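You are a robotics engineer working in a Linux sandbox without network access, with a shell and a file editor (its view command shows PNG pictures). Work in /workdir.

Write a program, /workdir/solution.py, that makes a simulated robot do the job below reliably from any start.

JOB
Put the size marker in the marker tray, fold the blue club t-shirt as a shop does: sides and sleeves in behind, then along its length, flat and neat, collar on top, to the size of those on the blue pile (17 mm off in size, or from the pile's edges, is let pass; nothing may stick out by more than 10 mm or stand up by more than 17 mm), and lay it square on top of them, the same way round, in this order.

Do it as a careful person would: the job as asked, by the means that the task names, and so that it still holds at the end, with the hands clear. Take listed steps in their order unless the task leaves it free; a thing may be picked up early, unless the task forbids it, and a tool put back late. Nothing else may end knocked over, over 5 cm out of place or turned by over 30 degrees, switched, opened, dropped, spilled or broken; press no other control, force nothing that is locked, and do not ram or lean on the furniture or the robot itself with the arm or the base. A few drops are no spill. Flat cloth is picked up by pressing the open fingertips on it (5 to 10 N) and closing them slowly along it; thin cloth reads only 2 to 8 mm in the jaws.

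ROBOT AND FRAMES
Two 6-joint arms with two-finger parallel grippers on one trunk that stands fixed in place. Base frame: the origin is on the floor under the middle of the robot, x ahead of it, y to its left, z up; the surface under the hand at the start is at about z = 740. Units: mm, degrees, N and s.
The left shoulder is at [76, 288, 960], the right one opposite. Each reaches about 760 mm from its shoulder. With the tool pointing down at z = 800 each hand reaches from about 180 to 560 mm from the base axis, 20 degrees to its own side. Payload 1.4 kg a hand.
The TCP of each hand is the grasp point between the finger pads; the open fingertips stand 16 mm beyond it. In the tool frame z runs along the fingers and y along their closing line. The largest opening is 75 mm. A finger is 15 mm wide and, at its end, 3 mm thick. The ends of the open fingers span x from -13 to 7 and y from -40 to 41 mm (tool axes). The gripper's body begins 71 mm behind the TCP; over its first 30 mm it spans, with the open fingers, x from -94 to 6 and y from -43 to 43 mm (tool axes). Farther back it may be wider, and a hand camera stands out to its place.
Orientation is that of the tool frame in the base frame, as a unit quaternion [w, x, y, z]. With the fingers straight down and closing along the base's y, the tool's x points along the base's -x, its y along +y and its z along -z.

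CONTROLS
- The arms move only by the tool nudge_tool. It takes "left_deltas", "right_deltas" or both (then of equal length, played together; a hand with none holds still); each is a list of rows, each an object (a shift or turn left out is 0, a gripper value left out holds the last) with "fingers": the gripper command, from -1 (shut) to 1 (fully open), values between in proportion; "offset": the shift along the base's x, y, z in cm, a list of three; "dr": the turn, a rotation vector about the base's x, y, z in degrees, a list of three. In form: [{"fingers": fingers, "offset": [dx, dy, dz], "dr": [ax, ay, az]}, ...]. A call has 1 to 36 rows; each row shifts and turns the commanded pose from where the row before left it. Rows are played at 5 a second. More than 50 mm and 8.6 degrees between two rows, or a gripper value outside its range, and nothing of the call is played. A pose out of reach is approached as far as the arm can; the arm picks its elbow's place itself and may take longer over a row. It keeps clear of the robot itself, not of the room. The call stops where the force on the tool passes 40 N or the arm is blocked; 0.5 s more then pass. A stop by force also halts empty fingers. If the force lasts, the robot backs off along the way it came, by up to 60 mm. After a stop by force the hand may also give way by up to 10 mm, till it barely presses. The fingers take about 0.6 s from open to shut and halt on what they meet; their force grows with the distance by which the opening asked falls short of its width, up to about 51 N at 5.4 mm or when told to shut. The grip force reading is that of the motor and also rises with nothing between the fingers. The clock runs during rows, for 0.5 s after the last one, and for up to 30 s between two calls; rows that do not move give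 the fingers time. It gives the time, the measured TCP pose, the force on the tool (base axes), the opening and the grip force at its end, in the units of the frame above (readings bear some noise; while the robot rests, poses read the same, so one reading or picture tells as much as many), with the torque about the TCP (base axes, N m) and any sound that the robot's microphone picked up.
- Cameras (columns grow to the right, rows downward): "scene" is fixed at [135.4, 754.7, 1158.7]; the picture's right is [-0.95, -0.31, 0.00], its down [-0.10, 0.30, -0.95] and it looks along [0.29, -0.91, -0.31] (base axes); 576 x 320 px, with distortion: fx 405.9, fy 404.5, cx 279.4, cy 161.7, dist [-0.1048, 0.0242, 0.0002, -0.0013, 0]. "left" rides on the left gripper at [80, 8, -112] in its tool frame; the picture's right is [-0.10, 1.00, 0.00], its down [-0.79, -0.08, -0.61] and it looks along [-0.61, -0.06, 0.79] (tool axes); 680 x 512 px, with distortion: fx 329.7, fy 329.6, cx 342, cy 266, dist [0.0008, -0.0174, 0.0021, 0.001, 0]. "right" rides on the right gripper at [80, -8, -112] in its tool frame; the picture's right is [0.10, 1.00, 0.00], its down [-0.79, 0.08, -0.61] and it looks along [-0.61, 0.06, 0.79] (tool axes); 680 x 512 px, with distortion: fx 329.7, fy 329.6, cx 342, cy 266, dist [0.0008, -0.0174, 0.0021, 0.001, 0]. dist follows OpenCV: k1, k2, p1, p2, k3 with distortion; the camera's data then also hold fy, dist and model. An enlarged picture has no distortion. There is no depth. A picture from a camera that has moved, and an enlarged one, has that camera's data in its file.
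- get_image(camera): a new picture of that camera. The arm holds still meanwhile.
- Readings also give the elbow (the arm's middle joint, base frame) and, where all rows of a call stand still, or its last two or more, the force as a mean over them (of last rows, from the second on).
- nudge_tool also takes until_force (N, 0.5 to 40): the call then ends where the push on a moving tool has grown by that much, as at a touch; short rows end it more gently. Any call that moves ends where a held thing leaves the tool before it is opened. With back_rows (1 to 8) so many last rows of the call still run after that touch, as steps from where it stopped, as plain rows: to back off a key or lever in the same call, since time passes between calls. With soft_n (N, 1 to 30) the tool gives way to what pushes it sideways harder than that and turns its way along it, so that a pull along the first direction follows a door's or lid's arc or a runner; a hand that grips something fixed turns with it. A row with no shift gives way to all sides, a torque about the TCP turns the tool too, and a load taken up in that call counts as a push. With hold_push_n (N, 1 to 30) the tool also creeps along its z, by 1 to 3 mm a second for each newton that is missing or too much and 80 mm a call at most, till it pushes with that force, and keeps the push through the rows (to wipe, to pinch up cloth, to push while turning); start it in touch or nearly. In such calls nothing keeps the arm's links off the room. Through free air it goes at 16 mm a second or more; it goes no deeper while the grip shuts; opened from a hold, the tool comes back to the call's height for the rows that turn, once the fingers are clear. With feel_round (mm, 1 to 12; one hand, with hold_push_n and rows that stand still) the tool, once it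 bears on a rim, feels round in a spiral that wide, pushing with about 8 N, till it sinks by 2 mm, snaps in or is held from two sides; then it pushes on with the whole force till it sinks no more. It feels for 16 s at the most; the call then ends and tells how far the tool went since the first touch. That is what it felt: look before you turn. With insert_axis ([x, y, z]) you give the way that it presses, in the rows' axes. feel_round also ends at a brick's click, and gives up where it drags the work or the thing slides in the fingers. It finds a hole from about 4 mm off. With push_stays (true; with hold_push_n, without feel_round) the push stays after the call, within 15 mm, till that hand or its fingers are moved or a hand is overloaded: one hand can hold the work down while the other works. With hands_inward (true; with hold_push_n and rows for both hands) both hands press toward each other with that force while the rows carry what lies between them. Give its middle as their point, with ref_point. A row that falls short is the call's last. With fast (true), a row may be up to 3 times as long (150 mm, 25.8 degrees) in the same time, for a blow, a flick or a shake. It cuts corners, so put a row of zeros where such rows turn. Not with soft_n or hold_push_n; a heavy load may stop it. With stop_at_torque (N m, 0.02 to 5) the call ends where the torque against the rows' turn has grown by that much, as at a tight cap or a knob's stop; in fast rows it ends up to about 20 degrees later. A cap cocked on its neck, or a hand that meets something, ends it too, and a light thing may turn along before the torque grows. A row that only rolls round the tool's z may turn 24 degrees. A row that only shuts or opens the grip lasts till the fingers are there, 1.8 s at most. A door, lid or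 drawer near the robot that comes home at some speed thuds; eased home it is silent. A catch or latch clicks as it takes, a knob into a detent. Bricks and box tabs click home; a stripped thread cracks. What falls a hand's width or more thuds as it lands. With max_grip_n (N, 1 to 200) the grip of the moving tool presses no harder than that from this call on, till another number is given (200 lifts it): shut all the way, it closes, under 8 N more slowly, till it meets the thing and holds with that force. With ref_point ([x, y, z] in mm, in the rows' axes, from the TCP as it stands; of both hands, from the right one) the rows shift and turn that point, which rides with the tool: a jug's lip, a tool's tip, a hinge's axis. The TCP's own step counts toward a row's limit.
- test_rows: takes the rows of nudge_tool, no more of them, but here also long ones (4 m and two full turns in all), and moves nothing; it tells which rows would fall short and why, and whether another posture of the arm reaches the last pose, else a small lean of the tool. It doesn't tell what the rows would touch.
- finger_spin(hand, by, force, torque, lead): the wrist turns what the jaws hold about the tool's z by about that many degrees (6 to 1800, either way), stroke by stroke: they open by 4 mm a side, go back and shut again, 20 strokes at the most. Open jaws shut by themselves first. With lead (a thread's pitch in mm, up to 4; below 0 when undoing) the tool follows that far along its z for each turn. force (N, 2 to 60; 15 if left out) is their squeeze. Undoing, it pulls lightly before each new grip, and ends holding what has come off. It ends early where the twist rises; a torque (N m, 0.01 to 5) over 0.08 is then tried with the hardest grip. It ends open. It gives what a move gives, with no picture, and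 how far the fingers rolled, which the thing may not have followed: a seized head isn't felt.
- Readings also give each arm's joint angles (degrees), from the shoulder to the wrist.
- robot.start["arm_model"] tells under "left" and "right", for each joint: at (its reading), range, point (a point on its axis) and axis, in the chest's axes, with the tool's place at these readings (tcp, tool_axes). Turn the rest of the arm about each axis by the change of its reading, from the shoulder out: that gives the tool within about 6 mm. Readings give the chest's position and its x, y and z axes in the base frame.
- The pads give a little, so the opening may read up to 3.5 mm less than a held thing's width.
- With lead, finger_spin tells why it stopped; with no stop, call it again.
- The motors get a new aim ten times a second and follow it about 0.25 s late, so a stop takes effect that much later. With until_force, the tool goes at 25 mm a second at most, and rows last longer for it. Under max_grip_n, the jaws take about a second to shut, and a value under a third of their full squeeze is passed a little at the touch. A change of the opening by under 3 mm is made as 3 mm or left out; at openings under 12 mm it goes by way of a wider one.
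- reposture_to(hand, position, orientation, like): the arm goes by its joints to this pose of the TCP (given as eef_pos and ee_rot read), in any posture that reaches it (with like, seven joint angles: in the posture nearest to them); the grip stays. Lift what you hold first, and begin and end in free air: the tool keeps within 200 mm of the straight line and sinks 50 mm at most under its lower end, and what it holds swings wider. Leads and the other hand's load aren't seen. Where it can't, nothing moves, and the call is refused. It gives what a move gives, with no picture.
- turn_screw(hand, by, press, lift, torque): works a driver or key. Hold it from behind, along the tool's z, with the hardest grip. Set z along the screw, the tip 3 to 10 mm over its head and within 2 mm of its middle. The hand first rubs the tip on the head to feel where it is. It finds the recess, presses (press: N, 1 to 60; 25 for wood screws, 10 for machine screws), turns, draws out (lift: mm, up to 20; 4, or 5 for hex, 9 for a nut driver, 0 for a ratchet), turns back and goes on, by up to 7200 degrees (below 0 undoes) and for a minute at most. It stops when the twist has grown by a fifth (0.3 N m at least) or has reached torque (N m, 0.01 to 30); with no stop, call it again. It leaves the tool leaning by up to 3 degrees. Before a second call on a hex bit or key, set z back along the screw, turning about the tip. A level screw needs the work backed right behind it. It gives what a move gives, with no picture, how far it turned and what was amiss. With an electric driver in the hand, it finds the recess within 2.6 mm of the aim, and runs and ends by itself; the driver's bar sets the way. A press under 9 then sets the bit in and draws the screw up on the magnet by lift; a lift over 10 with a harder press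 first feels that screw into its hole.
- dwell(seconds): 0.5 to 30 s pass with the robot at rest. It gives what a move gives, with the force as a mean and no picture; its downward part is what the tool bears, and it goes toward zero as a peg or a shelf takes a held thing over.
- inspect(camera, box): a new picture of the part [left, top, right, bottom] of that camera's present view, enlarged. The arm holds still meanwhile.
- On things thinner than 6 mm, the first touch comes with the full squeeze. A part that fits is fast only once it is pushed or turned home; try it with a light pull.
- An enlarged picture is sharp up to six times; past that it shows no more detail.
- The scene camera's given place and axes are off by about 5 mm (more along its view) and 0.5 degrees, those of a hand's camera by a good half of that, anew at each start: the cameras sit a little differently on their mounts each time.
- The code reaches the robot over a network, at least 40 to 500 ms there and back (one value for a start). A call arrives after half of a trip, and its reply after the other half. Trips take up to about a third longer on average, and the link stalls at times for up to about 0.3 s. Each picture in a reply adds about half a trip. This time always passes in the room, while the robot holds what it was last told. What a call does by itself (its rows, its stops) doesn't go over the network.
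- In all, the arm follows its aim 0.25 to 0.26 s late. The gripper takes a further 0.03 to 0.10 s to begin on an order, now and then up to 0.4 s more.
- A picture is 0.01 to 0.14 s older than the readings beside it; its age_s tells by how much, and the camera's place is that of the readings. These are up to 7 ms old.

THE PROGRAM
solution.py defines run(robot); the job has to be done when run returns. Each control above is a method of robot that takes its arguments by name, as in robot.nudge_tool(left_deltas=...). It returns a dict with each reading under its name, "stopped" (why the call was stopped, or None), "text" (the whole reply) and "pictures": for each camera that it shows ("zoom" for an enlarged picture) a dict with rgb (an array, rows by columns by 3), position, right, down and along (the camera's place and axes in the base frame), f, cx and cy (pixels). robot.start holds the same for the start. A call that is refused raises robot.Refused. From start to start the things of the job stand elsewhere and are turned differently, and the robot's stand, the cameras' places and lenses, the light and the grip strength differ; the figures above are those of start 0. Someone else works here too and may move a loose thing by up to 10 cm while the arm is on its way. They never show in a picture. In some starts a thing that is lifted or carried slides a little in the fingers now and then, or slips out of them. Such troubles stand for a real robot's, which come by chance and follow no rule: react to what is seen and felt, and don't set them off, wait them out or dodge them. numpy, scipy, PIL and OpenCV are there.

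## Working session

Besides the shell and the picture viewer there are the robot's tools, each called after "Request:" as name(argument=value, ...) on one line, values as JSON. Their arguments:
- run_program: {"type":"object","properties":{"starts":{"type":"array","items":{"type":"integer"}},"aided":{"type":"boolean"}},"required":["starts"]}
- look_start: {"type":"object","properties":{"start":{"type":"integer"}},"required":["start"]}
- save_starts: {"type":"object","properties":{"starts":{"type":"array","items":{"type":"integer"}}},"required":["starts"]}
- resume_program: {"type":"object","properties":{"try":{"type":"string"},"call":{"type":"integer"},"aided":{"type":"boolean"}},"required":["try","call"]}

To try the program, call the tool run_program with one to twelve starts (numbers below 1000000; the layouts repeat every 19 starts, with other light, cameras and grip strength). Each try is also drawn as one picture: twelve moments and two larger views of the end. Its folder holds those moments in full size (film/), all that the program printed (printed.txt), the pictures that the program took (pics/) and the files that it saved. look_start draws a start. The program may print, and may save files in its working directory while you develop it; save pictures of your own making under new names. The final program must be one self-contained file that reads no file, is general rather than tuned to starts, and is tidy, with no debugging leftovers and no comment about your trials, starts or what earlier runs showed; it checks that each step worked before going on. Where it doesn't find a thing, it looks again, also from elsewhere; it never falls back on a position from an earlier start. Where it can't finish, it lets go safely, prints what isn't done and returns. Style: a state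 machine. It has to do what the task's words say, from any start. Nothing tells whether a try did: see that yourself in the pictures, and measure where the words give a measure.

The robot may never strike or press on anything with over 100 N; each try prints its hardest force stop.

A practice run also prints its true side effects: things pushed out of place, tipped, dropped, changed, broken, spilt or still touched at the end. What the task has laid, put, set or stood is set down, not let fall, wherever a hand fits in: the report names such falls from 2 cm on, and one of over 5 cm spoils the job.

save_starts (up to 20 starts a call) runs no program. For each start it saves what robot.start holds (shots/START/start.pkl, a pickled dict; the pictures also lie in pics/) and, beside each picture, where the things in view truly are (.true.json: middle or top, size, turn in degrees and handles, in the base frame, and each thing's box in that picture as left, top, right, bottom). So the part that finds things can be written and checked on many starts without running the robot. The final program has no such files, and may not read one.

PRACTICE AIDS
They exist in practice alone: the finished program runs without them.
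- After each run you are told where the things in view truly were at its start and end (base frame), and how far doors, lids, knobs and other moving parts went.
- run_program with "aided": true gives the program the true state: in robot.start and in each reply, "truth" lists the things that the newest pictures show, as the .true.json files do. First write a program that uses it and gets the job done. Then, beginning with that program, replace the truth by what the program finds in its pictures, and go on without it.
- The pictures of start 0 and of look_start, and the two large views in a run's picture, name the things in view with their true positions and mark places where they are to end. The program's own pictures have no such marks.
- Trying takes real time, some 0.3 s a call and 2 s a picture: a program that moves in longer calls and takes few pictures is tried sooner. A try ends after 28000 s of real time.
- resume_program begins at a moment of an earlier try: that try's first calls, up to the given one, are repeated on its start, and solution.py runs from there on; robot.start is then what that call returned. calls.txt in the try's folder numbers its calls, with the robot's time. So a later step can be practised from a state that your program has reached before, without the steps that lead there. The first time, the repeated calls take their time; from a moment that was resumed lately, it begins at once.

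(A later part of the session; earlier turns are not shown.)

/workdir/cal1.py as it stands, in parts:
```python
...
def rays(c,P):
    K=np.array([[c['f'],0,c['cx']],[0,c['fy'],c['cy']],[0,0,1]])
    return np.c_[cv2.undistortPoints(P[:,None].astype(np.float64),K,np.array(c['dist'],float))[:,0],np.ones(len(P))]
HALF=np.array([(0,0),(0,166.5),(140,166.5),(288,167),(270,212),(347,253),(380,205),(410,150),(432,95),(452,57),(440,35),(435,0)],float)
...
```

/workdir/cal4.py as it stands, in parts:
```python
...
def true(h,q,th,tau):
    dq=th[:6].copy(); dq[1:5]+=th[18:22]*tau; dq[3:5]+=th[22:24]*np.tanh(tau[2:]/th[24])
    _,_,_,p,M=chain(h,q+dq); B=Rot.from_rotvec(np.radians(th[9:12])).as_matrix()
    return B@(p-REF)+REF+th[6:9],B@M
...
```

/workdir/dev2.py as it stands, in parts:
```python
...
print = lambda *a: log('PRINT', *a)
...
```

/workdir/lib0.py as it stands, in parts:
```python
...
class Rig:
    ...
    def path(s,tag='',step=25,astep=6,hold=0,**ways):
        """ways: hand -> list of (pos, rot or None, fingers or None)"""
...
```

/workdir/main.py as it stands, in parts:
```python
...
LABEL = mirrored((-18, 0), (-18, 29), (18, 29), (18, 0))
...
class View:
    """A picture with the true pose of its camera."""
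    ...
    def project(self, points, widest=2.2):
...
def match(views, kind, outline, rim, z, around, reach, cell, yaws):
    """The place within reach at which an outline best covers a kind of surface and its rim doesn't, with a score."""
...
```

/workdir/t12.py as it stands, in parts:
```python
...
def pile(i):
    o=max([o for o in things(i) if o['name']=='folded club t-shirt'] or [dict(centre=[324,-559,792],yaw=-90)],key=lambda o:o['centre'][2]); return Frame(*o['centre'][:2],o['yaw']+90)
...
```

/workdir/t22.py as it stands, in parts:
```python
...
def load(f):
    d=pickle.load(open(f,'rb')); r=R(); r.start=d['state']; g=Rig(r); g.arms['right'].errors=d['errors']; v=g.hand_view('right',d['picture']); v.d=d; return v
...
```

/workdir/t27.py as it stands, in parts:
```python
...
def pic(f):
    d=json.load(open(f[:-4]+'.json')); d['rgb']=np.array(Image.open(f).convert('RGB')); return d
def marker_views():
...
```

View /workdir/tmp/a.png

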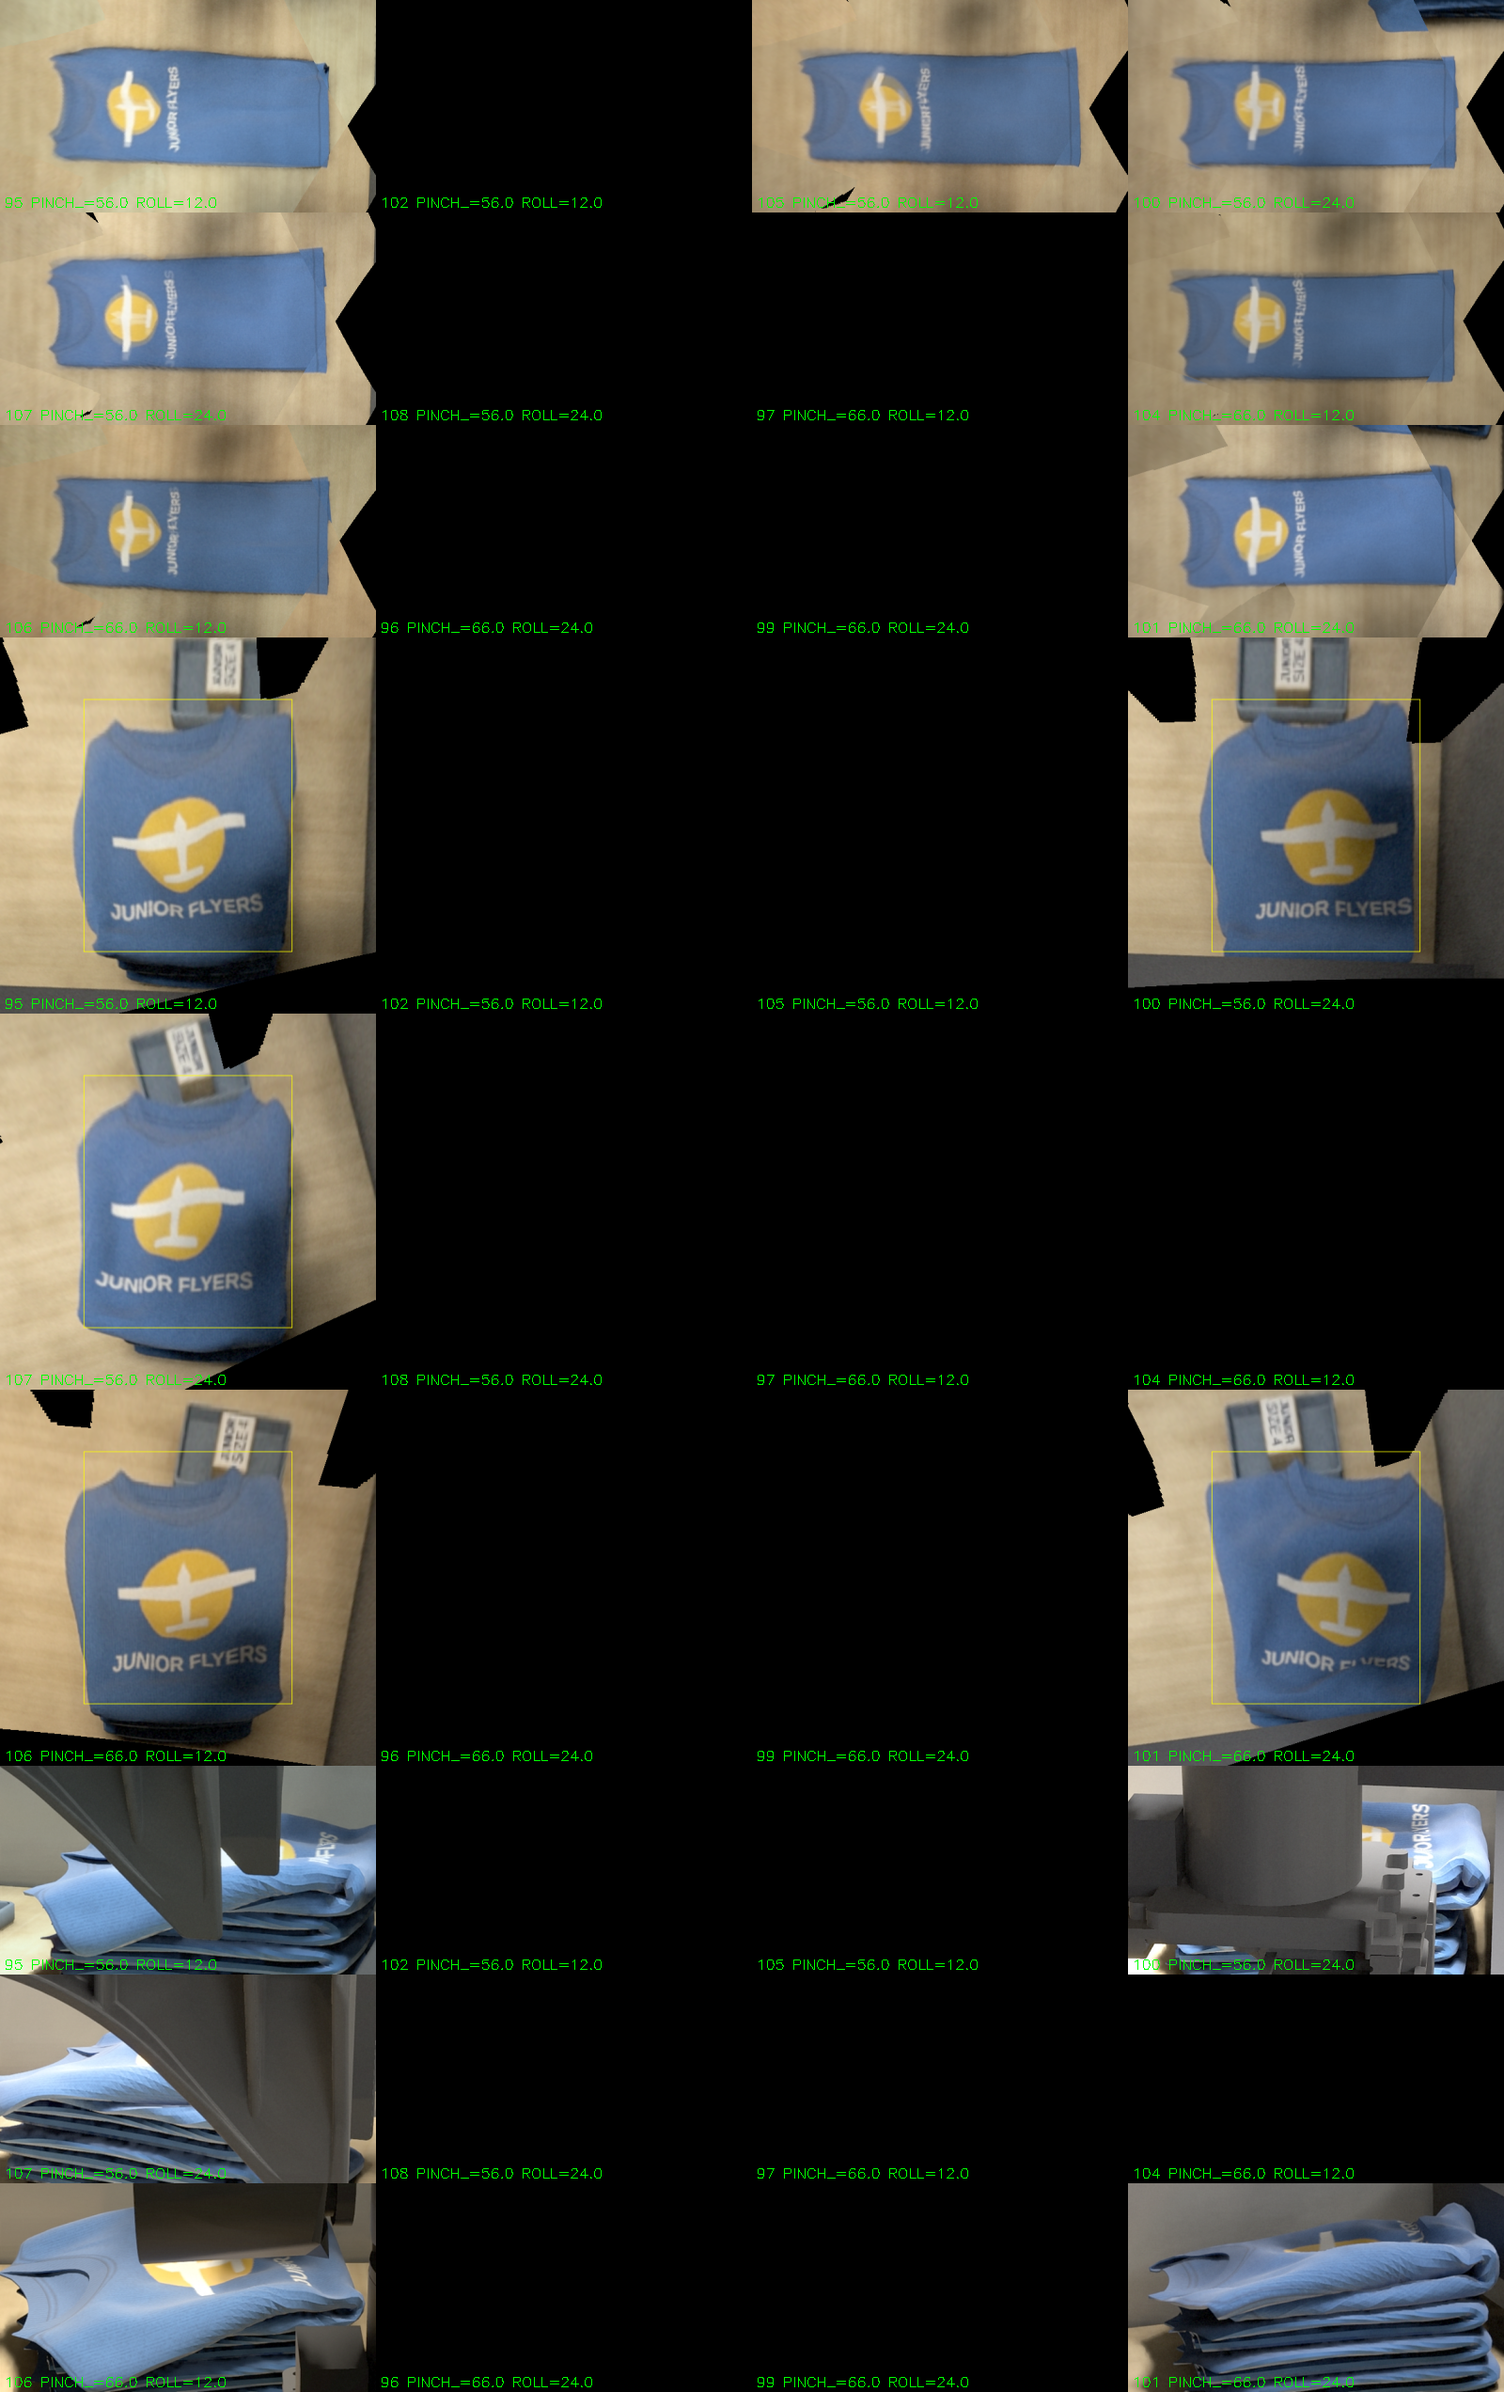

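```bash
cd /workdir; python3 - <<'EOF'
import json
d=json.load(open('/workdir/shots/0/pics/000_scene.true.json')) if __import__('os').path.exists('/workdir/shots/0/pics/000_scene.true.json') else None
import glob
if d is None: d=json.load(open(glob.glob('/workdir/shots/0/**/*scene*.true.json',recursive=True)[0]))
for o in (d if isinstance(d,list) else d.get('things',d)):
    if 'shirt' in str(o.get('name')): print(o)
EOF
```

```text
{'name': 'blue club t-shirt', 'centre': [505.0, 131.0, 742.0], 'corners': [[621.0, -121.0, 743.0], [619.0, 384.0, 743.0], [273.0, 297.0, 742.0], [274.0, -36.0, 742.0]], 'top_z': 748.0, 'own_corners': [[273.0, 297.0, 742.0], [274.0, -36.0, 742.0], [621.0, -121.0, 743.0], [619.0, 384.0, 743.0]], 'lies_open': 1.0, 'neck': [708.0, 132.0, 742.0], 'box': [48, 188, 326, 324]}
{'name': 'folded club t-shirt', 'centre': [330.0, -278.0, 792.0], 'size': [189.0, 229.0, 21.0], 'yaw': -88.0, 'tilt': 0, 'foot_top_z': [782.0, 802.0], 'box': [281, 153, 366, 183]}
{'name': 'folded club t-shirt', 'centre': [337.0, -271.0, 771.0], 'size': [189.0, 229.0, 21.0], 'yaw': -87.0, 'tilt': 0, 'foot_top_z': [758.0, 783.0], 'box': [280, 174, 366, 191]}
{'name': 'folded club t-shirt', 'centre': [331.0, -279.0, 750.0], 'size': [189.0, 229.0, 21.0], 'yaw': -90.0, 'tilt': 0, 'foot_top_z': [738.0, 762.0], 'box': [282, 174, 367, 198]}
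```

```bash
cd /workdir && for d in runs/03[23]_start*; do echo "== $d $(grep -o 'FOUND [45].*' $d/log.txt | tail -1 | cut -c1-70)"; grep -E "lay_on_pile/pinch/(press|set_fingers)|lay_on_pile/pinch_up/lower.*rt=[0-9]* .*74[0-9]\]" $d/log.txt | sed -e 's/.*lay_on_pile\///' -e 's/t=[0-9.]* rt=[0-9]*//' -e 's/STOP[^|]*/STOP/' | cut -c1-130; done | grep -v "^== .* $"; cat ops11.py | head -70
```

```text
== runs/032_start14 FOUND 5 [487.   19.3   4.6] [ 89.9  88.8 -88.5  76.7] off [ 4.8 -0.7 -
pinch/press]   | l [468, 61, 746] F[-1, 2, 12] w6.3 | r [473, -26, 744] F[-2, -1, 12] w4.9
== runs/032_start3 FOUND 5 [475.8  26.9   0.9] [ 89.2  87.1 -89.4  92.4] off [ 5.8  6.9 -
pinch/press]   | l [459, 63, 744] F[0, 2, 12] w7.0 | r [456, -27, 744] F[-3, -3, 12] w3.2
pinch/press]   | r [454, -30, 744] F[-3, -2, 15] w3.2
pinch/press]  STOP| r [453, -29, 746] F[2, 2, 7] w27.8
pinch/set_fingers]   | r [454, -29, 746] F[-1, 0, 5] w3.8
== runs/032_start8 FOUND 5 [471.6 -85.4   0.4] [ 92.6  78.4 -85.2  94.2] off [ 1.6 -1.3 -
pinch/press]   | l [453, -59, 746] F[-2, 3, 12] w6.7 | r [456, -146, 743] F[-1, 0, 11] w4.3
pinch/press]  STOP| r [454, -148, 744] F[0, -1, 7] w8.6
pinch/set_fingers]   | r [454, -148, 744] F[2, 1, 5] w5.9
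== runs/033_start100 FOUND 5 [477.9  26.4   1.9] [ 89.8  96.7 -89.2  73.1] off [ 7.9  6.4 -
pinch_up/lower]   | l [453, 89, 747] F[-1, 2, 8] w39.6 | r [457, -19, 745] F[2, 2, 10] w40.0
pinch/press]   | l [457, 82, 746] F[-3, 2, 12] w6.8 | r [460, -20, 744] F[-2, -2, 11] w6.6
== runs/033_start101 FOUND 5 [473.   30.2  -0.3] [ 90.6  85.  -87.3  89. ] off [ 3.  10.2 -
pinch_up/lower]   | l [452, 90, 746] F[-3, 1, 7] w40.0 | r [455, -35, 744] F[0, 0, 9] w39.6
pinch/press]   | l [458, 82, 745] F[-2, 2, 13] w3.6 | r [456, -36, 743] F[-3, -2, 11] w3.7
pinch_up/lower]   | l [449, 99, 743] F[-2, 2, 7] w39.5 | r [451, -46, 744] F[0, 2, 8] w39.6
pinch/press]   | l [453, 96, 742] F[-3, 8, 16] w3.9 | r [457, -46, 741] F[-2, 0, 15] w3.9
pinch_up/lower]   | l [452, 105, 743] F[-2, 1, 6] w40.0 | r [453, -50, 743] F[-1, 0, 9] w39.7
pinch/press]   | l [453, 103, 741] F[-6, 10, 21] w2.1 | r [460, -50, 740] F[-1, 1, 19] w7.6
== runs/033_start104 FOUND 5 [472.5  26.4   1.4] [ 90.   98.5 -89.8  72. ] off [ 2.5  6.4 -
pinch_up/lower]   | l [451, 101, 746] F[-2, 1, 6] w39.9 | r [453, -27, 744] F[0, 0, 7] w40.0
pinch/press]   | l [455, 94, 744] F[-3, 2, 12] w4.1 | r [455, -27, 743] F[-4, -4, 9] w3.3
pinch_up/lower]   | l [451, 107, 744] F[-2, 1, 5] w40.1 | r [455, -31, 744] F[0, 2, 6] w40.2
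pinch/press]   | l [465, 96, 741] F[-1, 3, 16] w1.8 | r [458, -32, 741] F[1, 2, 18] w4.0
pinch_up/lower]   | l [450, 117, 742] F[-2, 1, 3] w39.9 | r [452, -39, 744] F[-1, -2, 5] w39.9
pinch/press]   | l [452, 113, 741] F[-1, 12, 19] w0.0 | r [458, -39, 740] F[-4, -1, 18] w4.9
== runs/033_start105 FOUND 5 [476.   27.5   1.7] [ 89.2  90.5 -90.1  84.7] off [ 6.   7.5 -
pinch_up/lower]   | l [455, 81, 746] F[-2, 2, 9] w40.0 | r [456, -24, 744] F[0, 0, 6] w40.0
pinch/press]  STOP| l [459, 73, 748] F[0, 1, 4] w10.2 | r [459, -25, 744] F[0, 1, 5] w9.9
pinch/set_fingers]   | l [459, 73, 749] F[1, 0, 2] w4.0 | r [458, -25, 745] F[3, 2, 5] w6.2
pinch_up/lower]   | l [454, 86, 746] F[-1, 2, 8] w40.0
pinch/press]   | l [456, 75, 745] F[-5, 2, 13] w2.8
pinch_up/lower]   | l [452, 96, 744] F[-3, 3, 5] w39.7
pinch/press]   | l [456, 93, 742] F[-5, 10, 20] w0.9
== runs/033_start106 FOUND 5 [479.9  24.1   4. ] [ 87.9  93.5 -90.5  82.3] off [ 9.9  4.1 -
pinch_up/lower]   | l [459, 89, 746] F[-2, 1, 8] w39.6 | r [463, -36, 745] F[-1, -1, 9] w39.9
pinch/press]   | l [463, 82, 745] F[-2, 3, 12] w7.2 | r [464, -37, 744] F[2, 2, 12] w3.0
pinch_up/lower]   | r [461, -44, 745] F[0, 1, 9] w40.2
pinch/press]   | r [464, -45, 743] F[-3, 0, 16] w4.5
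pinch_up/lower]   | r [461, -49, 744] F[-4, -2, 7] w39.6
pinch/press]  STOP| r [465, -49, 745] F[3, 3, 6] w18.3
pinch/set_fingers]   | r [465, -49, 745] F[-1, 0, 6] w5.7
== runs/033_start107 FOUND 5 [468.9  25.4   1.9] [ 88.9  81.8 -88.  100.8] off [-1.1  5.4 -
pinch_up/lower]   | l [447, 65, 746] F[-1, 2, 8] w40.0 | r [450, -43, 744] F[1, 2, 14] w40.0
pinch/press]   | l [451, 57, 745] F[0, 3, 11] w7.8 | r [452, -42, 745] F[0, 1, 11] w5.4
== runs/033_start95 FOUND 5 [474.1  30.4   2. ] [ 88.4  90.8 -93.7  85.9] off [ 4.1 10.4 -
pinch_up/lower]   | l [456, 84, 746] F[-2, 2, 8] w39.6 | r [454, -22, 744] F[3, 1, 12] w40.0
pinch/press]   | l [460, 77, 745] F[-4, 2, 11] w6.7 | r [456, -22, 743] F[1, 0, 12] w3.3
pinch_up/lower]   | r [451, -28, 745] F[-3, -1, 4] w39.6
pinch/press]   | r [453, -29, 742] F[-3, -2, 14] w8.1
def held(F, d, t, z, lean, v, roll=0):
    """v: pitch, yaw, extra roll of each hand"""
    return {h: Pose(F.at(d, m*t, z), turn(v[3*i+1]*UP)@turn(-m*(roll+v[3*i+2])*toward(F.yaw))@turn(v[3*i]*toward(F.yaw-90))@tool_axes(F.yaw-m*90, lean[i], F.yaw-m*90)) for i, (h, m) in enumerate(zip(HANDS, (1, -1)))}
def fit_hold(rig, F, d, t, z, lean, v0, roll=0, start=None):
    def faults(v):
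        P = held(F, d, t, z, lean, v, roll); B = {h: rig.arms[h].balls(P[h]) for h in HANDS}; out = []
        for h in HANDS: out += [5-rig.arms[h].solve(P[h])[1], (20-gap_to_stand(B[h]))/3, (rig.wall+10-(B[h][:, 1]-B[h][:, 3]).min())/3]
        return np.maximum(out+[(12-gap_between(*B.values()))/3], 0)
    v0 = np.array(v0, float)
    if not faults(v0).any(): return v0
    v = optimize.least_squares(lambda v: np.r_[(v-v0)/np.array([30, 6, 4]*2), faults(v)], v0 if start is None else start, x_scale=10, max_nfev=40, xtol=1e-3, ftol=1e-3).x
    if faults(v).max() > 1.5: log('     FAULT', d, z, v, faults(v))
    return v
def onto_pile2(rig, F, t, lean, roll, shirt, pull=3, w=40, push=10, z=750):
    pile = rig.pile; W = {h: w for h in HANDS}; zero = np.zeros(6)
    far = fit_hold(rig, pile, 112, t+pull, 1040, lean, zero, roll, np.array([25, 0, 0, 10, 0, 0.])); log('far', far); far = far*[1, 0, 0, 1, 0, 0]
    aim(rig, shirt, held(F, 0, t, z, lean, zero), W, 749)
    nip2(rig, W, push); l, r = rig.pose('left').tip, rig.pose('right').tip; log('span', 2*t, np.linalg.norm(l-r), 'moved', F.local(l), F.local(r))
    if min(rig.opening(h) for h in HANDS) < 1.3: raise Trouble('missed')
    F = Frame(*((l+r)/2)[:2], F.yaw); t = (t+np.linalg.norm(l-r)/2)/2
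    def at(G, d, z, k, q, p=pull): return held(G, d, t+p, z, lean, fit_hold(rig, G, d, t+p, z, lean, k*far, q*roll), q*roll)
    run_ways(rig, 'lift', [at(F, 0, 772, 0, 0), at(F, 10, 880, .1, .8), at(F, 10, 1040, .5, 1)], step=24); tips(rig, F, 'hang')
    run_ways(rig, 'over', [at(pile.moved(0, 130), 112, 1040, .8, 1), at(pile, 112, 1040, 1, 1)], step=20); rig.robot.dwell(seconds=.5); tips(rig, pile, 'over')
    run_ways(rig, 'lay', [at(pile, *a) for a in [(95, 1005, .85, 1), (45, 975, .6, 1), (-20, 915, .35, .6), (-75, 858, .1, .15), (-94, 835, 0, 0)]]+[at(pile, -103, 822, 0, 0, 0)], step=16)
    rig.robot.tag = 'open'; rig.play(each(lambda h, m: [{'fingers': finger_command(26)}] * 2))
    run_ways(rig, 'off', [at(pile, -108, 852, 0, 0, 4), at(pile, -100, 915, 0, 0, 10)], step=15)
def top_view(rig, F, name, z=760, R=170):
    hand = 'right'; z -= 6
    go(rig, 'look', {hand: look_pose(rig.arms[hand], F.at(-45, 0, z), min(z+290, 1090), 10)}, openings={hand: 75}); v = rig.look(hand)
    im = plan_view([v], F, (-R, R), (-R, R), z, .6); c = int(R / .6); a, b = int(114.5 / .6), int(94.5 / .6); cv2.rectangle(im, (c - b, c - a), (c + b, c + a), (255, 255, 0), 1)
    cv2.imwrite(name + '.png', im[..., ::-1]); ts = np.arange(-160, 161.); K = v.cloth_or_table(grid_on(F, np.array([-80, -40, 0, 40, 70.]), ts, z))
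    log('outline', *[(int(ts[k > .5].max()), int(ts[k > .5].min())) if (k > .5).any() else None for k in K]); return v
```

```bash
cd /workdir
cat > t28.py <<'EOF'
exec(open('t27.py').read().split("if __name__")[0])
def L0(self):
    white = (np.abs(self.blueness + 0.05) < 0.09) & (self.red > 0.75 * cv2.dilate(self.red, np.ones((15, 15))))
    white &= self.red > 0.3 * np.percentile(self.red, 98)
    return 2.0 * cv2.morphologyEx(np.uint8(white), cv2.MORPH_CLOSE, np.ones((7, 7))) - 1
def L1(self):
    white = (np.abs(self.blueness + 0.05) < 0.09) & (self.red > 0.7 * cv2.dilate(self.red, np.ones((15, 15))))
    white &= self.red > 0.1 * np.percentile(self.red, 98)
    return 2.0 * cv2.morphologyEx(np.uint8(white), cv2.MORPH_CLOSE, np.ones((9, 9))) - 1
def L2(self):
    red, _, blue = cv2.split(cv2.morphologyEx(cv2.GaussianBlur(self.rgb.astype(np.float32), (0, 0), 0.8), cv2.MORPH_CLOSE, np.ones((7, 7))))
    white = (np.abs(self.blueness + 0.04) < 0.08) & (self.red > 0.1 * np.percentile(self.red, 98))
    return 2.0 * cv2.morphologyEx(np.uint8(white), cv2.MORPH_CLOSE, np.ones((5, 5))) - 1
def L3(self):
    paper = cv2.morphologyEx(self.red, cv2.MORPH_CLOSE, np.ones((9, 9)))
    ink = self.red < 0.72 * paper
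    white = (np.abs(self.blueness + 0.05) < 0.08) & (paper > 0.7 * cv2.dilate(self.red, np.ones((15, 15)))) & (paper > 0.1 * np.percentile(self.red, 98))
    white = cv2.morphologyEx(np.uint8(white), cv2.MORPH_CLOSE, np.ones((7, 7)))
    return 2.0 * white - 1
tiles=[]
for run,f,M in marker_views():
    v=View(pic(f)); z=822; out=[]; col=[]
    u=v.project(np.array([[M[0],M[1],822]]))[0].astype(int); x,y=np.clip(u[0],100,580),np.clip(u[1],100,400)
    for L in (L1,L2,L3):
        place,s0=match([v],L,LABEL,8,z,M,40,2,M[2]+np.arange(-88,90,8)); p,s=match([v],L,LABEL,5,z,place,5,.7,place.yaw+np.arange(-8,9,2.))
        out.append(f'{np.round(np.array(p)-M[:3]).astype(int)} {s:.2f}'.ljust(22)); col.append(np.dstack([np.uint8((L(v)+1)*127)]*3)[y-70:y+70,x-50:x+50])
    print(run[5:].ljust(14),*out); tiles.append(np.vstack(col))
cv2.imwrite('tmp/a.png',np.hstack(tiles))
EOF
python3 t28.py
```

```text
032_start14    [-5 13  6] 0.81        [-6 13  4] 0.75        [-5 13  6] 0.80       
032_start3     [-5 11  0] 0.60        [-6 11  0] 0.61        [-7 11 -4] 0.66       
032_start5     [14  7 -2] 0.80        [14  7 -4] 0.74        [14  7 -2] 0.79       
032_start8     [ 9  1 -2] 0.88        [7 1 0] 0.78           [ 9  1 -2] 0.88       
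033_start100   [15  7 -2] 0.84        [14  7  2] 0.73        [15  7  4] 0.81       
033_start101   [-5 11 -2] 0.69        [-5 11  0] 0.72        [-5 11 -2] 0.73       
033_start102   [-11  -5  -6] 0.68     [-5 -8  8] 0.59        [-12  -5  -6] 0.66    
033_start104   [-1  3  6] 0.81        [-3  3  6] 0.78        [-2  3  6] 0.82       
033_start105   [4 1 6] 0.83           [3 1 6] 0.75           [3 1 4] 0.82          
033_start106   [ 5  7 12] 0.74        [ 3  6 12] 0.74        [ 5  6 12] 0.75       
033_start107   [-11   0 -10] 0.74     [-12   0 -10] 0.73     [-11   0 -10] 0.73    
033_start108   [-5 -2 -8] 0.74        [-5 -2 -6] 0.76        [-5 -2 -8] 0.75       
033_start95    [-15   3   6] 0.81     [-16   1   2] 0.75     [-16   2   2] 0.83    
033_start96    [-1  5  2] 0.71        [-4  5  2] 0.74        [-1  5  2] 0.70       
033_start97    [ 3  5 -6] 0.67        [3 5 0] 0.64           [ 0  5 -6] 0.70       
033_start99    [-14  -6   8] 0.70     [-16  -7   4] 0.78     [-14  -7   6] 0.71    
```

View /workdir/tmp/a.png

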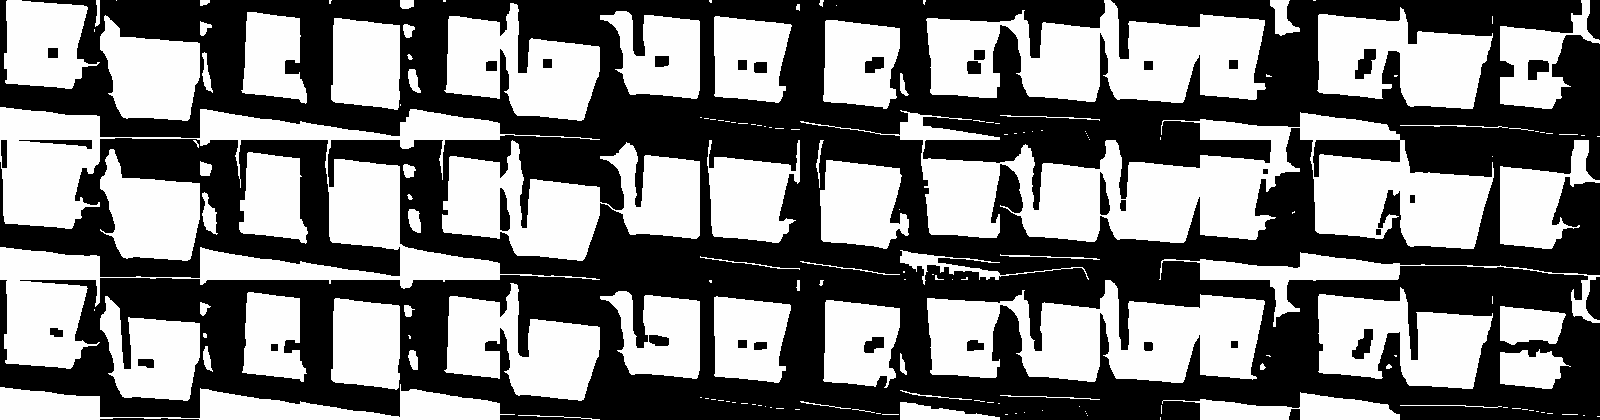

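```bash
cd /workdir && for d in runs/03[23]_start*; do grep -q "FOUND 4" $d/log.txt || continue; echo "== $d"; grep -E "^(FOUND [345]|PINCH|  hover)" $d/log.txt | sed -e 's/np.float64//g' | head -6 | cut -c1-150; done
```

```text
== runs/032_start14
  hover [-1.1 -0.9] [4.2 3.3]
PINCH ([185, 92], [186, 87], 3.2) ([-211, 87], [-212, 83], 3.0)
FOUND 3 [379.8  44.7  89.2] [91.1 85.5] off [ 1.6 -0.4  0.9]
  hover [2.5 2.4] [5.1 4.5]
PINCH ([188, -73], [191, -72], 3.4) ([-209, -90], [-211, -91], 3.2)
FOUND 4 [381.8  49.7  90.3] [ 90.8  88.6 -87.8  80. ] off [-8.   5.1  1.1]
== runs/032_start3
  hover [ 2.4 -2.4] [3.3 3. ]
PINCH ([184, 89], [185, 84], 2.9) ([-211, 88], [-210, 85], 2.9)
FOUND 3 [373.5 121.3  90.3] [90.4 80.7] off [-2.5 -4.4  1.3]
  hover [5.5 0.8] [2.5 2.8]
PINCH ([187, -83], [189, -85], 3.2) ([-211, -90], [-213, -89], 3.2)
FOUND 4 [377.2 119.   92.4] [ 88.5  87.8 -90.4  96. ] off [-6.4 -2.3  2.1]
== runs/032_start5
  hover [0.5 0.3] [2.2 0.6]
PINCH ([186, 91], [188, 85], 3.3) ([-213, 89], [-214, 85], 3.3)
FOUND 3 [376.   87.1  89.6] [91.3 82.5] off [-0.  -2.5  0.4]
  hover [3.2 1. ] [2.6 0.7]
PINCH ([187, -76], [189, -76], 3.3) ([-213, -91], [-215, -89], 3.3)
FOUND 4 [383.7  86.5  90.6] [ 88.5  92.1 -89.1  76.6] off [-2.3 -0.5  1. ]
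== runs/032_start8
  hover [-1.1  0.7] [2.6 3.8]
PINCH ([187, 92], [186, 87], 3.4) ([-210, 88], [-211, 83], 3.1)
FOUND 3 [374.5 -70.8  88.2] [91.2 81.3] off [-1.5 -0.4 -0.2]
  hover [1.9 0.7] [4.  3.7]
PINCH ([187, -76], [187, -78], 3.2) ([-210, -93], [-214, -97], 3.4)
FOUND 4 [367.8 -69.8  88.9] [ 90.4  81.7 -87.   91.3] off [-16.7   1.3   0.8]
== runs/033_start100
  hover [-1.3  0.1] [2.2 1.2]
PINCH ([186, 92], [188, 89], 3.0) ([-213, 89], [-215, 87], 3.6)
FOUND 3 [380.4  93.2  90.9] [90.3 90.4] off [4.4 3.1 1.6]
  hover [ 2.  -0.9] [ 2.1 -0.3]
PINCH ([185, -70], [187, -72], 3.6) ([-214, -79], [-216, -80], 3.6)
FOUND 4 [389.2  91.7  90.8] [ 89.5  97.7 -89.8  74.9] off [-1.2 -1.7 -0.1]
== runs/033_start101
  hover [ 0.4 -2.6] [2.9 2.2]
PINCH ([183, 90], [184, 83], 3.4) ([-212, 88], [-211, 84], 3.0)
FOUND 3 [371.4 103.   88.7] [90.2 79.9] off [-4.6 -0.6  0.8]
  hover [5.3 1.2] [3.9 3. ]
PINCH ([187, -84], [189, -88], 3.1) ([-211, -91], [-213, -91], 3.3)
FOUND 4 [373.3 103.9  89.7] [ 88.4  87.8 -90.   90.5] off [-8.2  1.1  1. ]
== runs/033_start104
  hover [-0.5 -0. ] [2.4 2. ]
PINCH ([186, 91], [189, 88], 3.0) ([-212, 89], [-212, 87], 3.6)
FOUND 3 [375.3 131.9  91. ] [90.2 91.7] off [-0.7 -0.5  2.2]
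  hover [2.2 0.3] [-2.6  1.4]
PINCH ([186, -69], [189, -71], 2.9) ([-213, -73], [-214, -74], 3.4)
FOUND 4 [380.2 129.4  92.1] [ 89.7  94.4 -91.1  77.7] off [-5.1 -2.6  1.1]
== runs/033_start105
  hover [0.4 1.3] [1.7 3.6]
PINCH ([187, 91], [188, 88], 3.1) ([-210, 90], [-208, 86], 3.1)
FOUND 3 [372.1  97.3  88.1] [89.4 87.6] off [-3.8  0.2  0.9]
  hover [ 6.1 -1.5] [1.3 2.4]
PINCH ([185, -80], [187, -82], 3.1) ([-212, -78], [-213, -80], 3.4)
FOUND 4 [378.1  96.7  88.5] [ 88.4  95.5 -91.9  82. ] off [-4.  -0.3  0.4]
== runs/033_start106
  hover [1.1 0.3] [1.9 1.9]
PINCH ([186, 90], [188, 84], 3.6) ([-212, 89], [-214, 86], 3.3)
FOUND 3 [377.9  91.9  90.1] [89.7 89.4] off [2. 8. 2.]
  hover [5.1 0.6] [2.  2.1]
PINCH ([187, -76], [188, -79], 3.3) ([-212, -78], [-214, -82], 3.3)
FOUND 4 [377.3  92.6  90. ] [ 88.8  94.3 -89.2  86.4] off [-10.6   0.8  -0.1]
== runs/033_start107
  hover [-0.3 -0.1] [2.5 4.5]
PINCH ([186, 91], [187, 86], 3.0) ([-209, 89], [-209, 85], 3.0)
FOUND 3 [373.1 103.1  89.5] [90.9 81.2] off [-2.9  5.6  0.5]
  hover [ 3.  -1.1] [2.6 3.9]
PINCH ([185, -78], [186, -81], 3.2) ([-210, -91], [-211, -94], 3.0)
FOUND 4 [363.6 104.7  88.8] [ 89.4  80.8 -87.9 106.1] off [-19.5   1.7  -0.7]
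== runs/033_start95
  hover [-0.7 -0.9] [4.4 3.3]
PINCH ([185, 92], [189, 85], 3.3) ([-211, 87], [-210, 84], 3.3)
FOUND 3 [374.1 120.5  88.5] [88.7 85.8] off [-1.9  5.   0.7]
  hover [ 5.1 -2.1] [5.7 0.1]
PINCH ([184, -83], [186, -84], 3.3) ([-214, -82], [-214, -84], 3.3)
FOUND 4 [384.3 113.4  92.4] [ 87.9  93.1 -93.9  86.1] off [ 0.2 -6.8  3.9]
```

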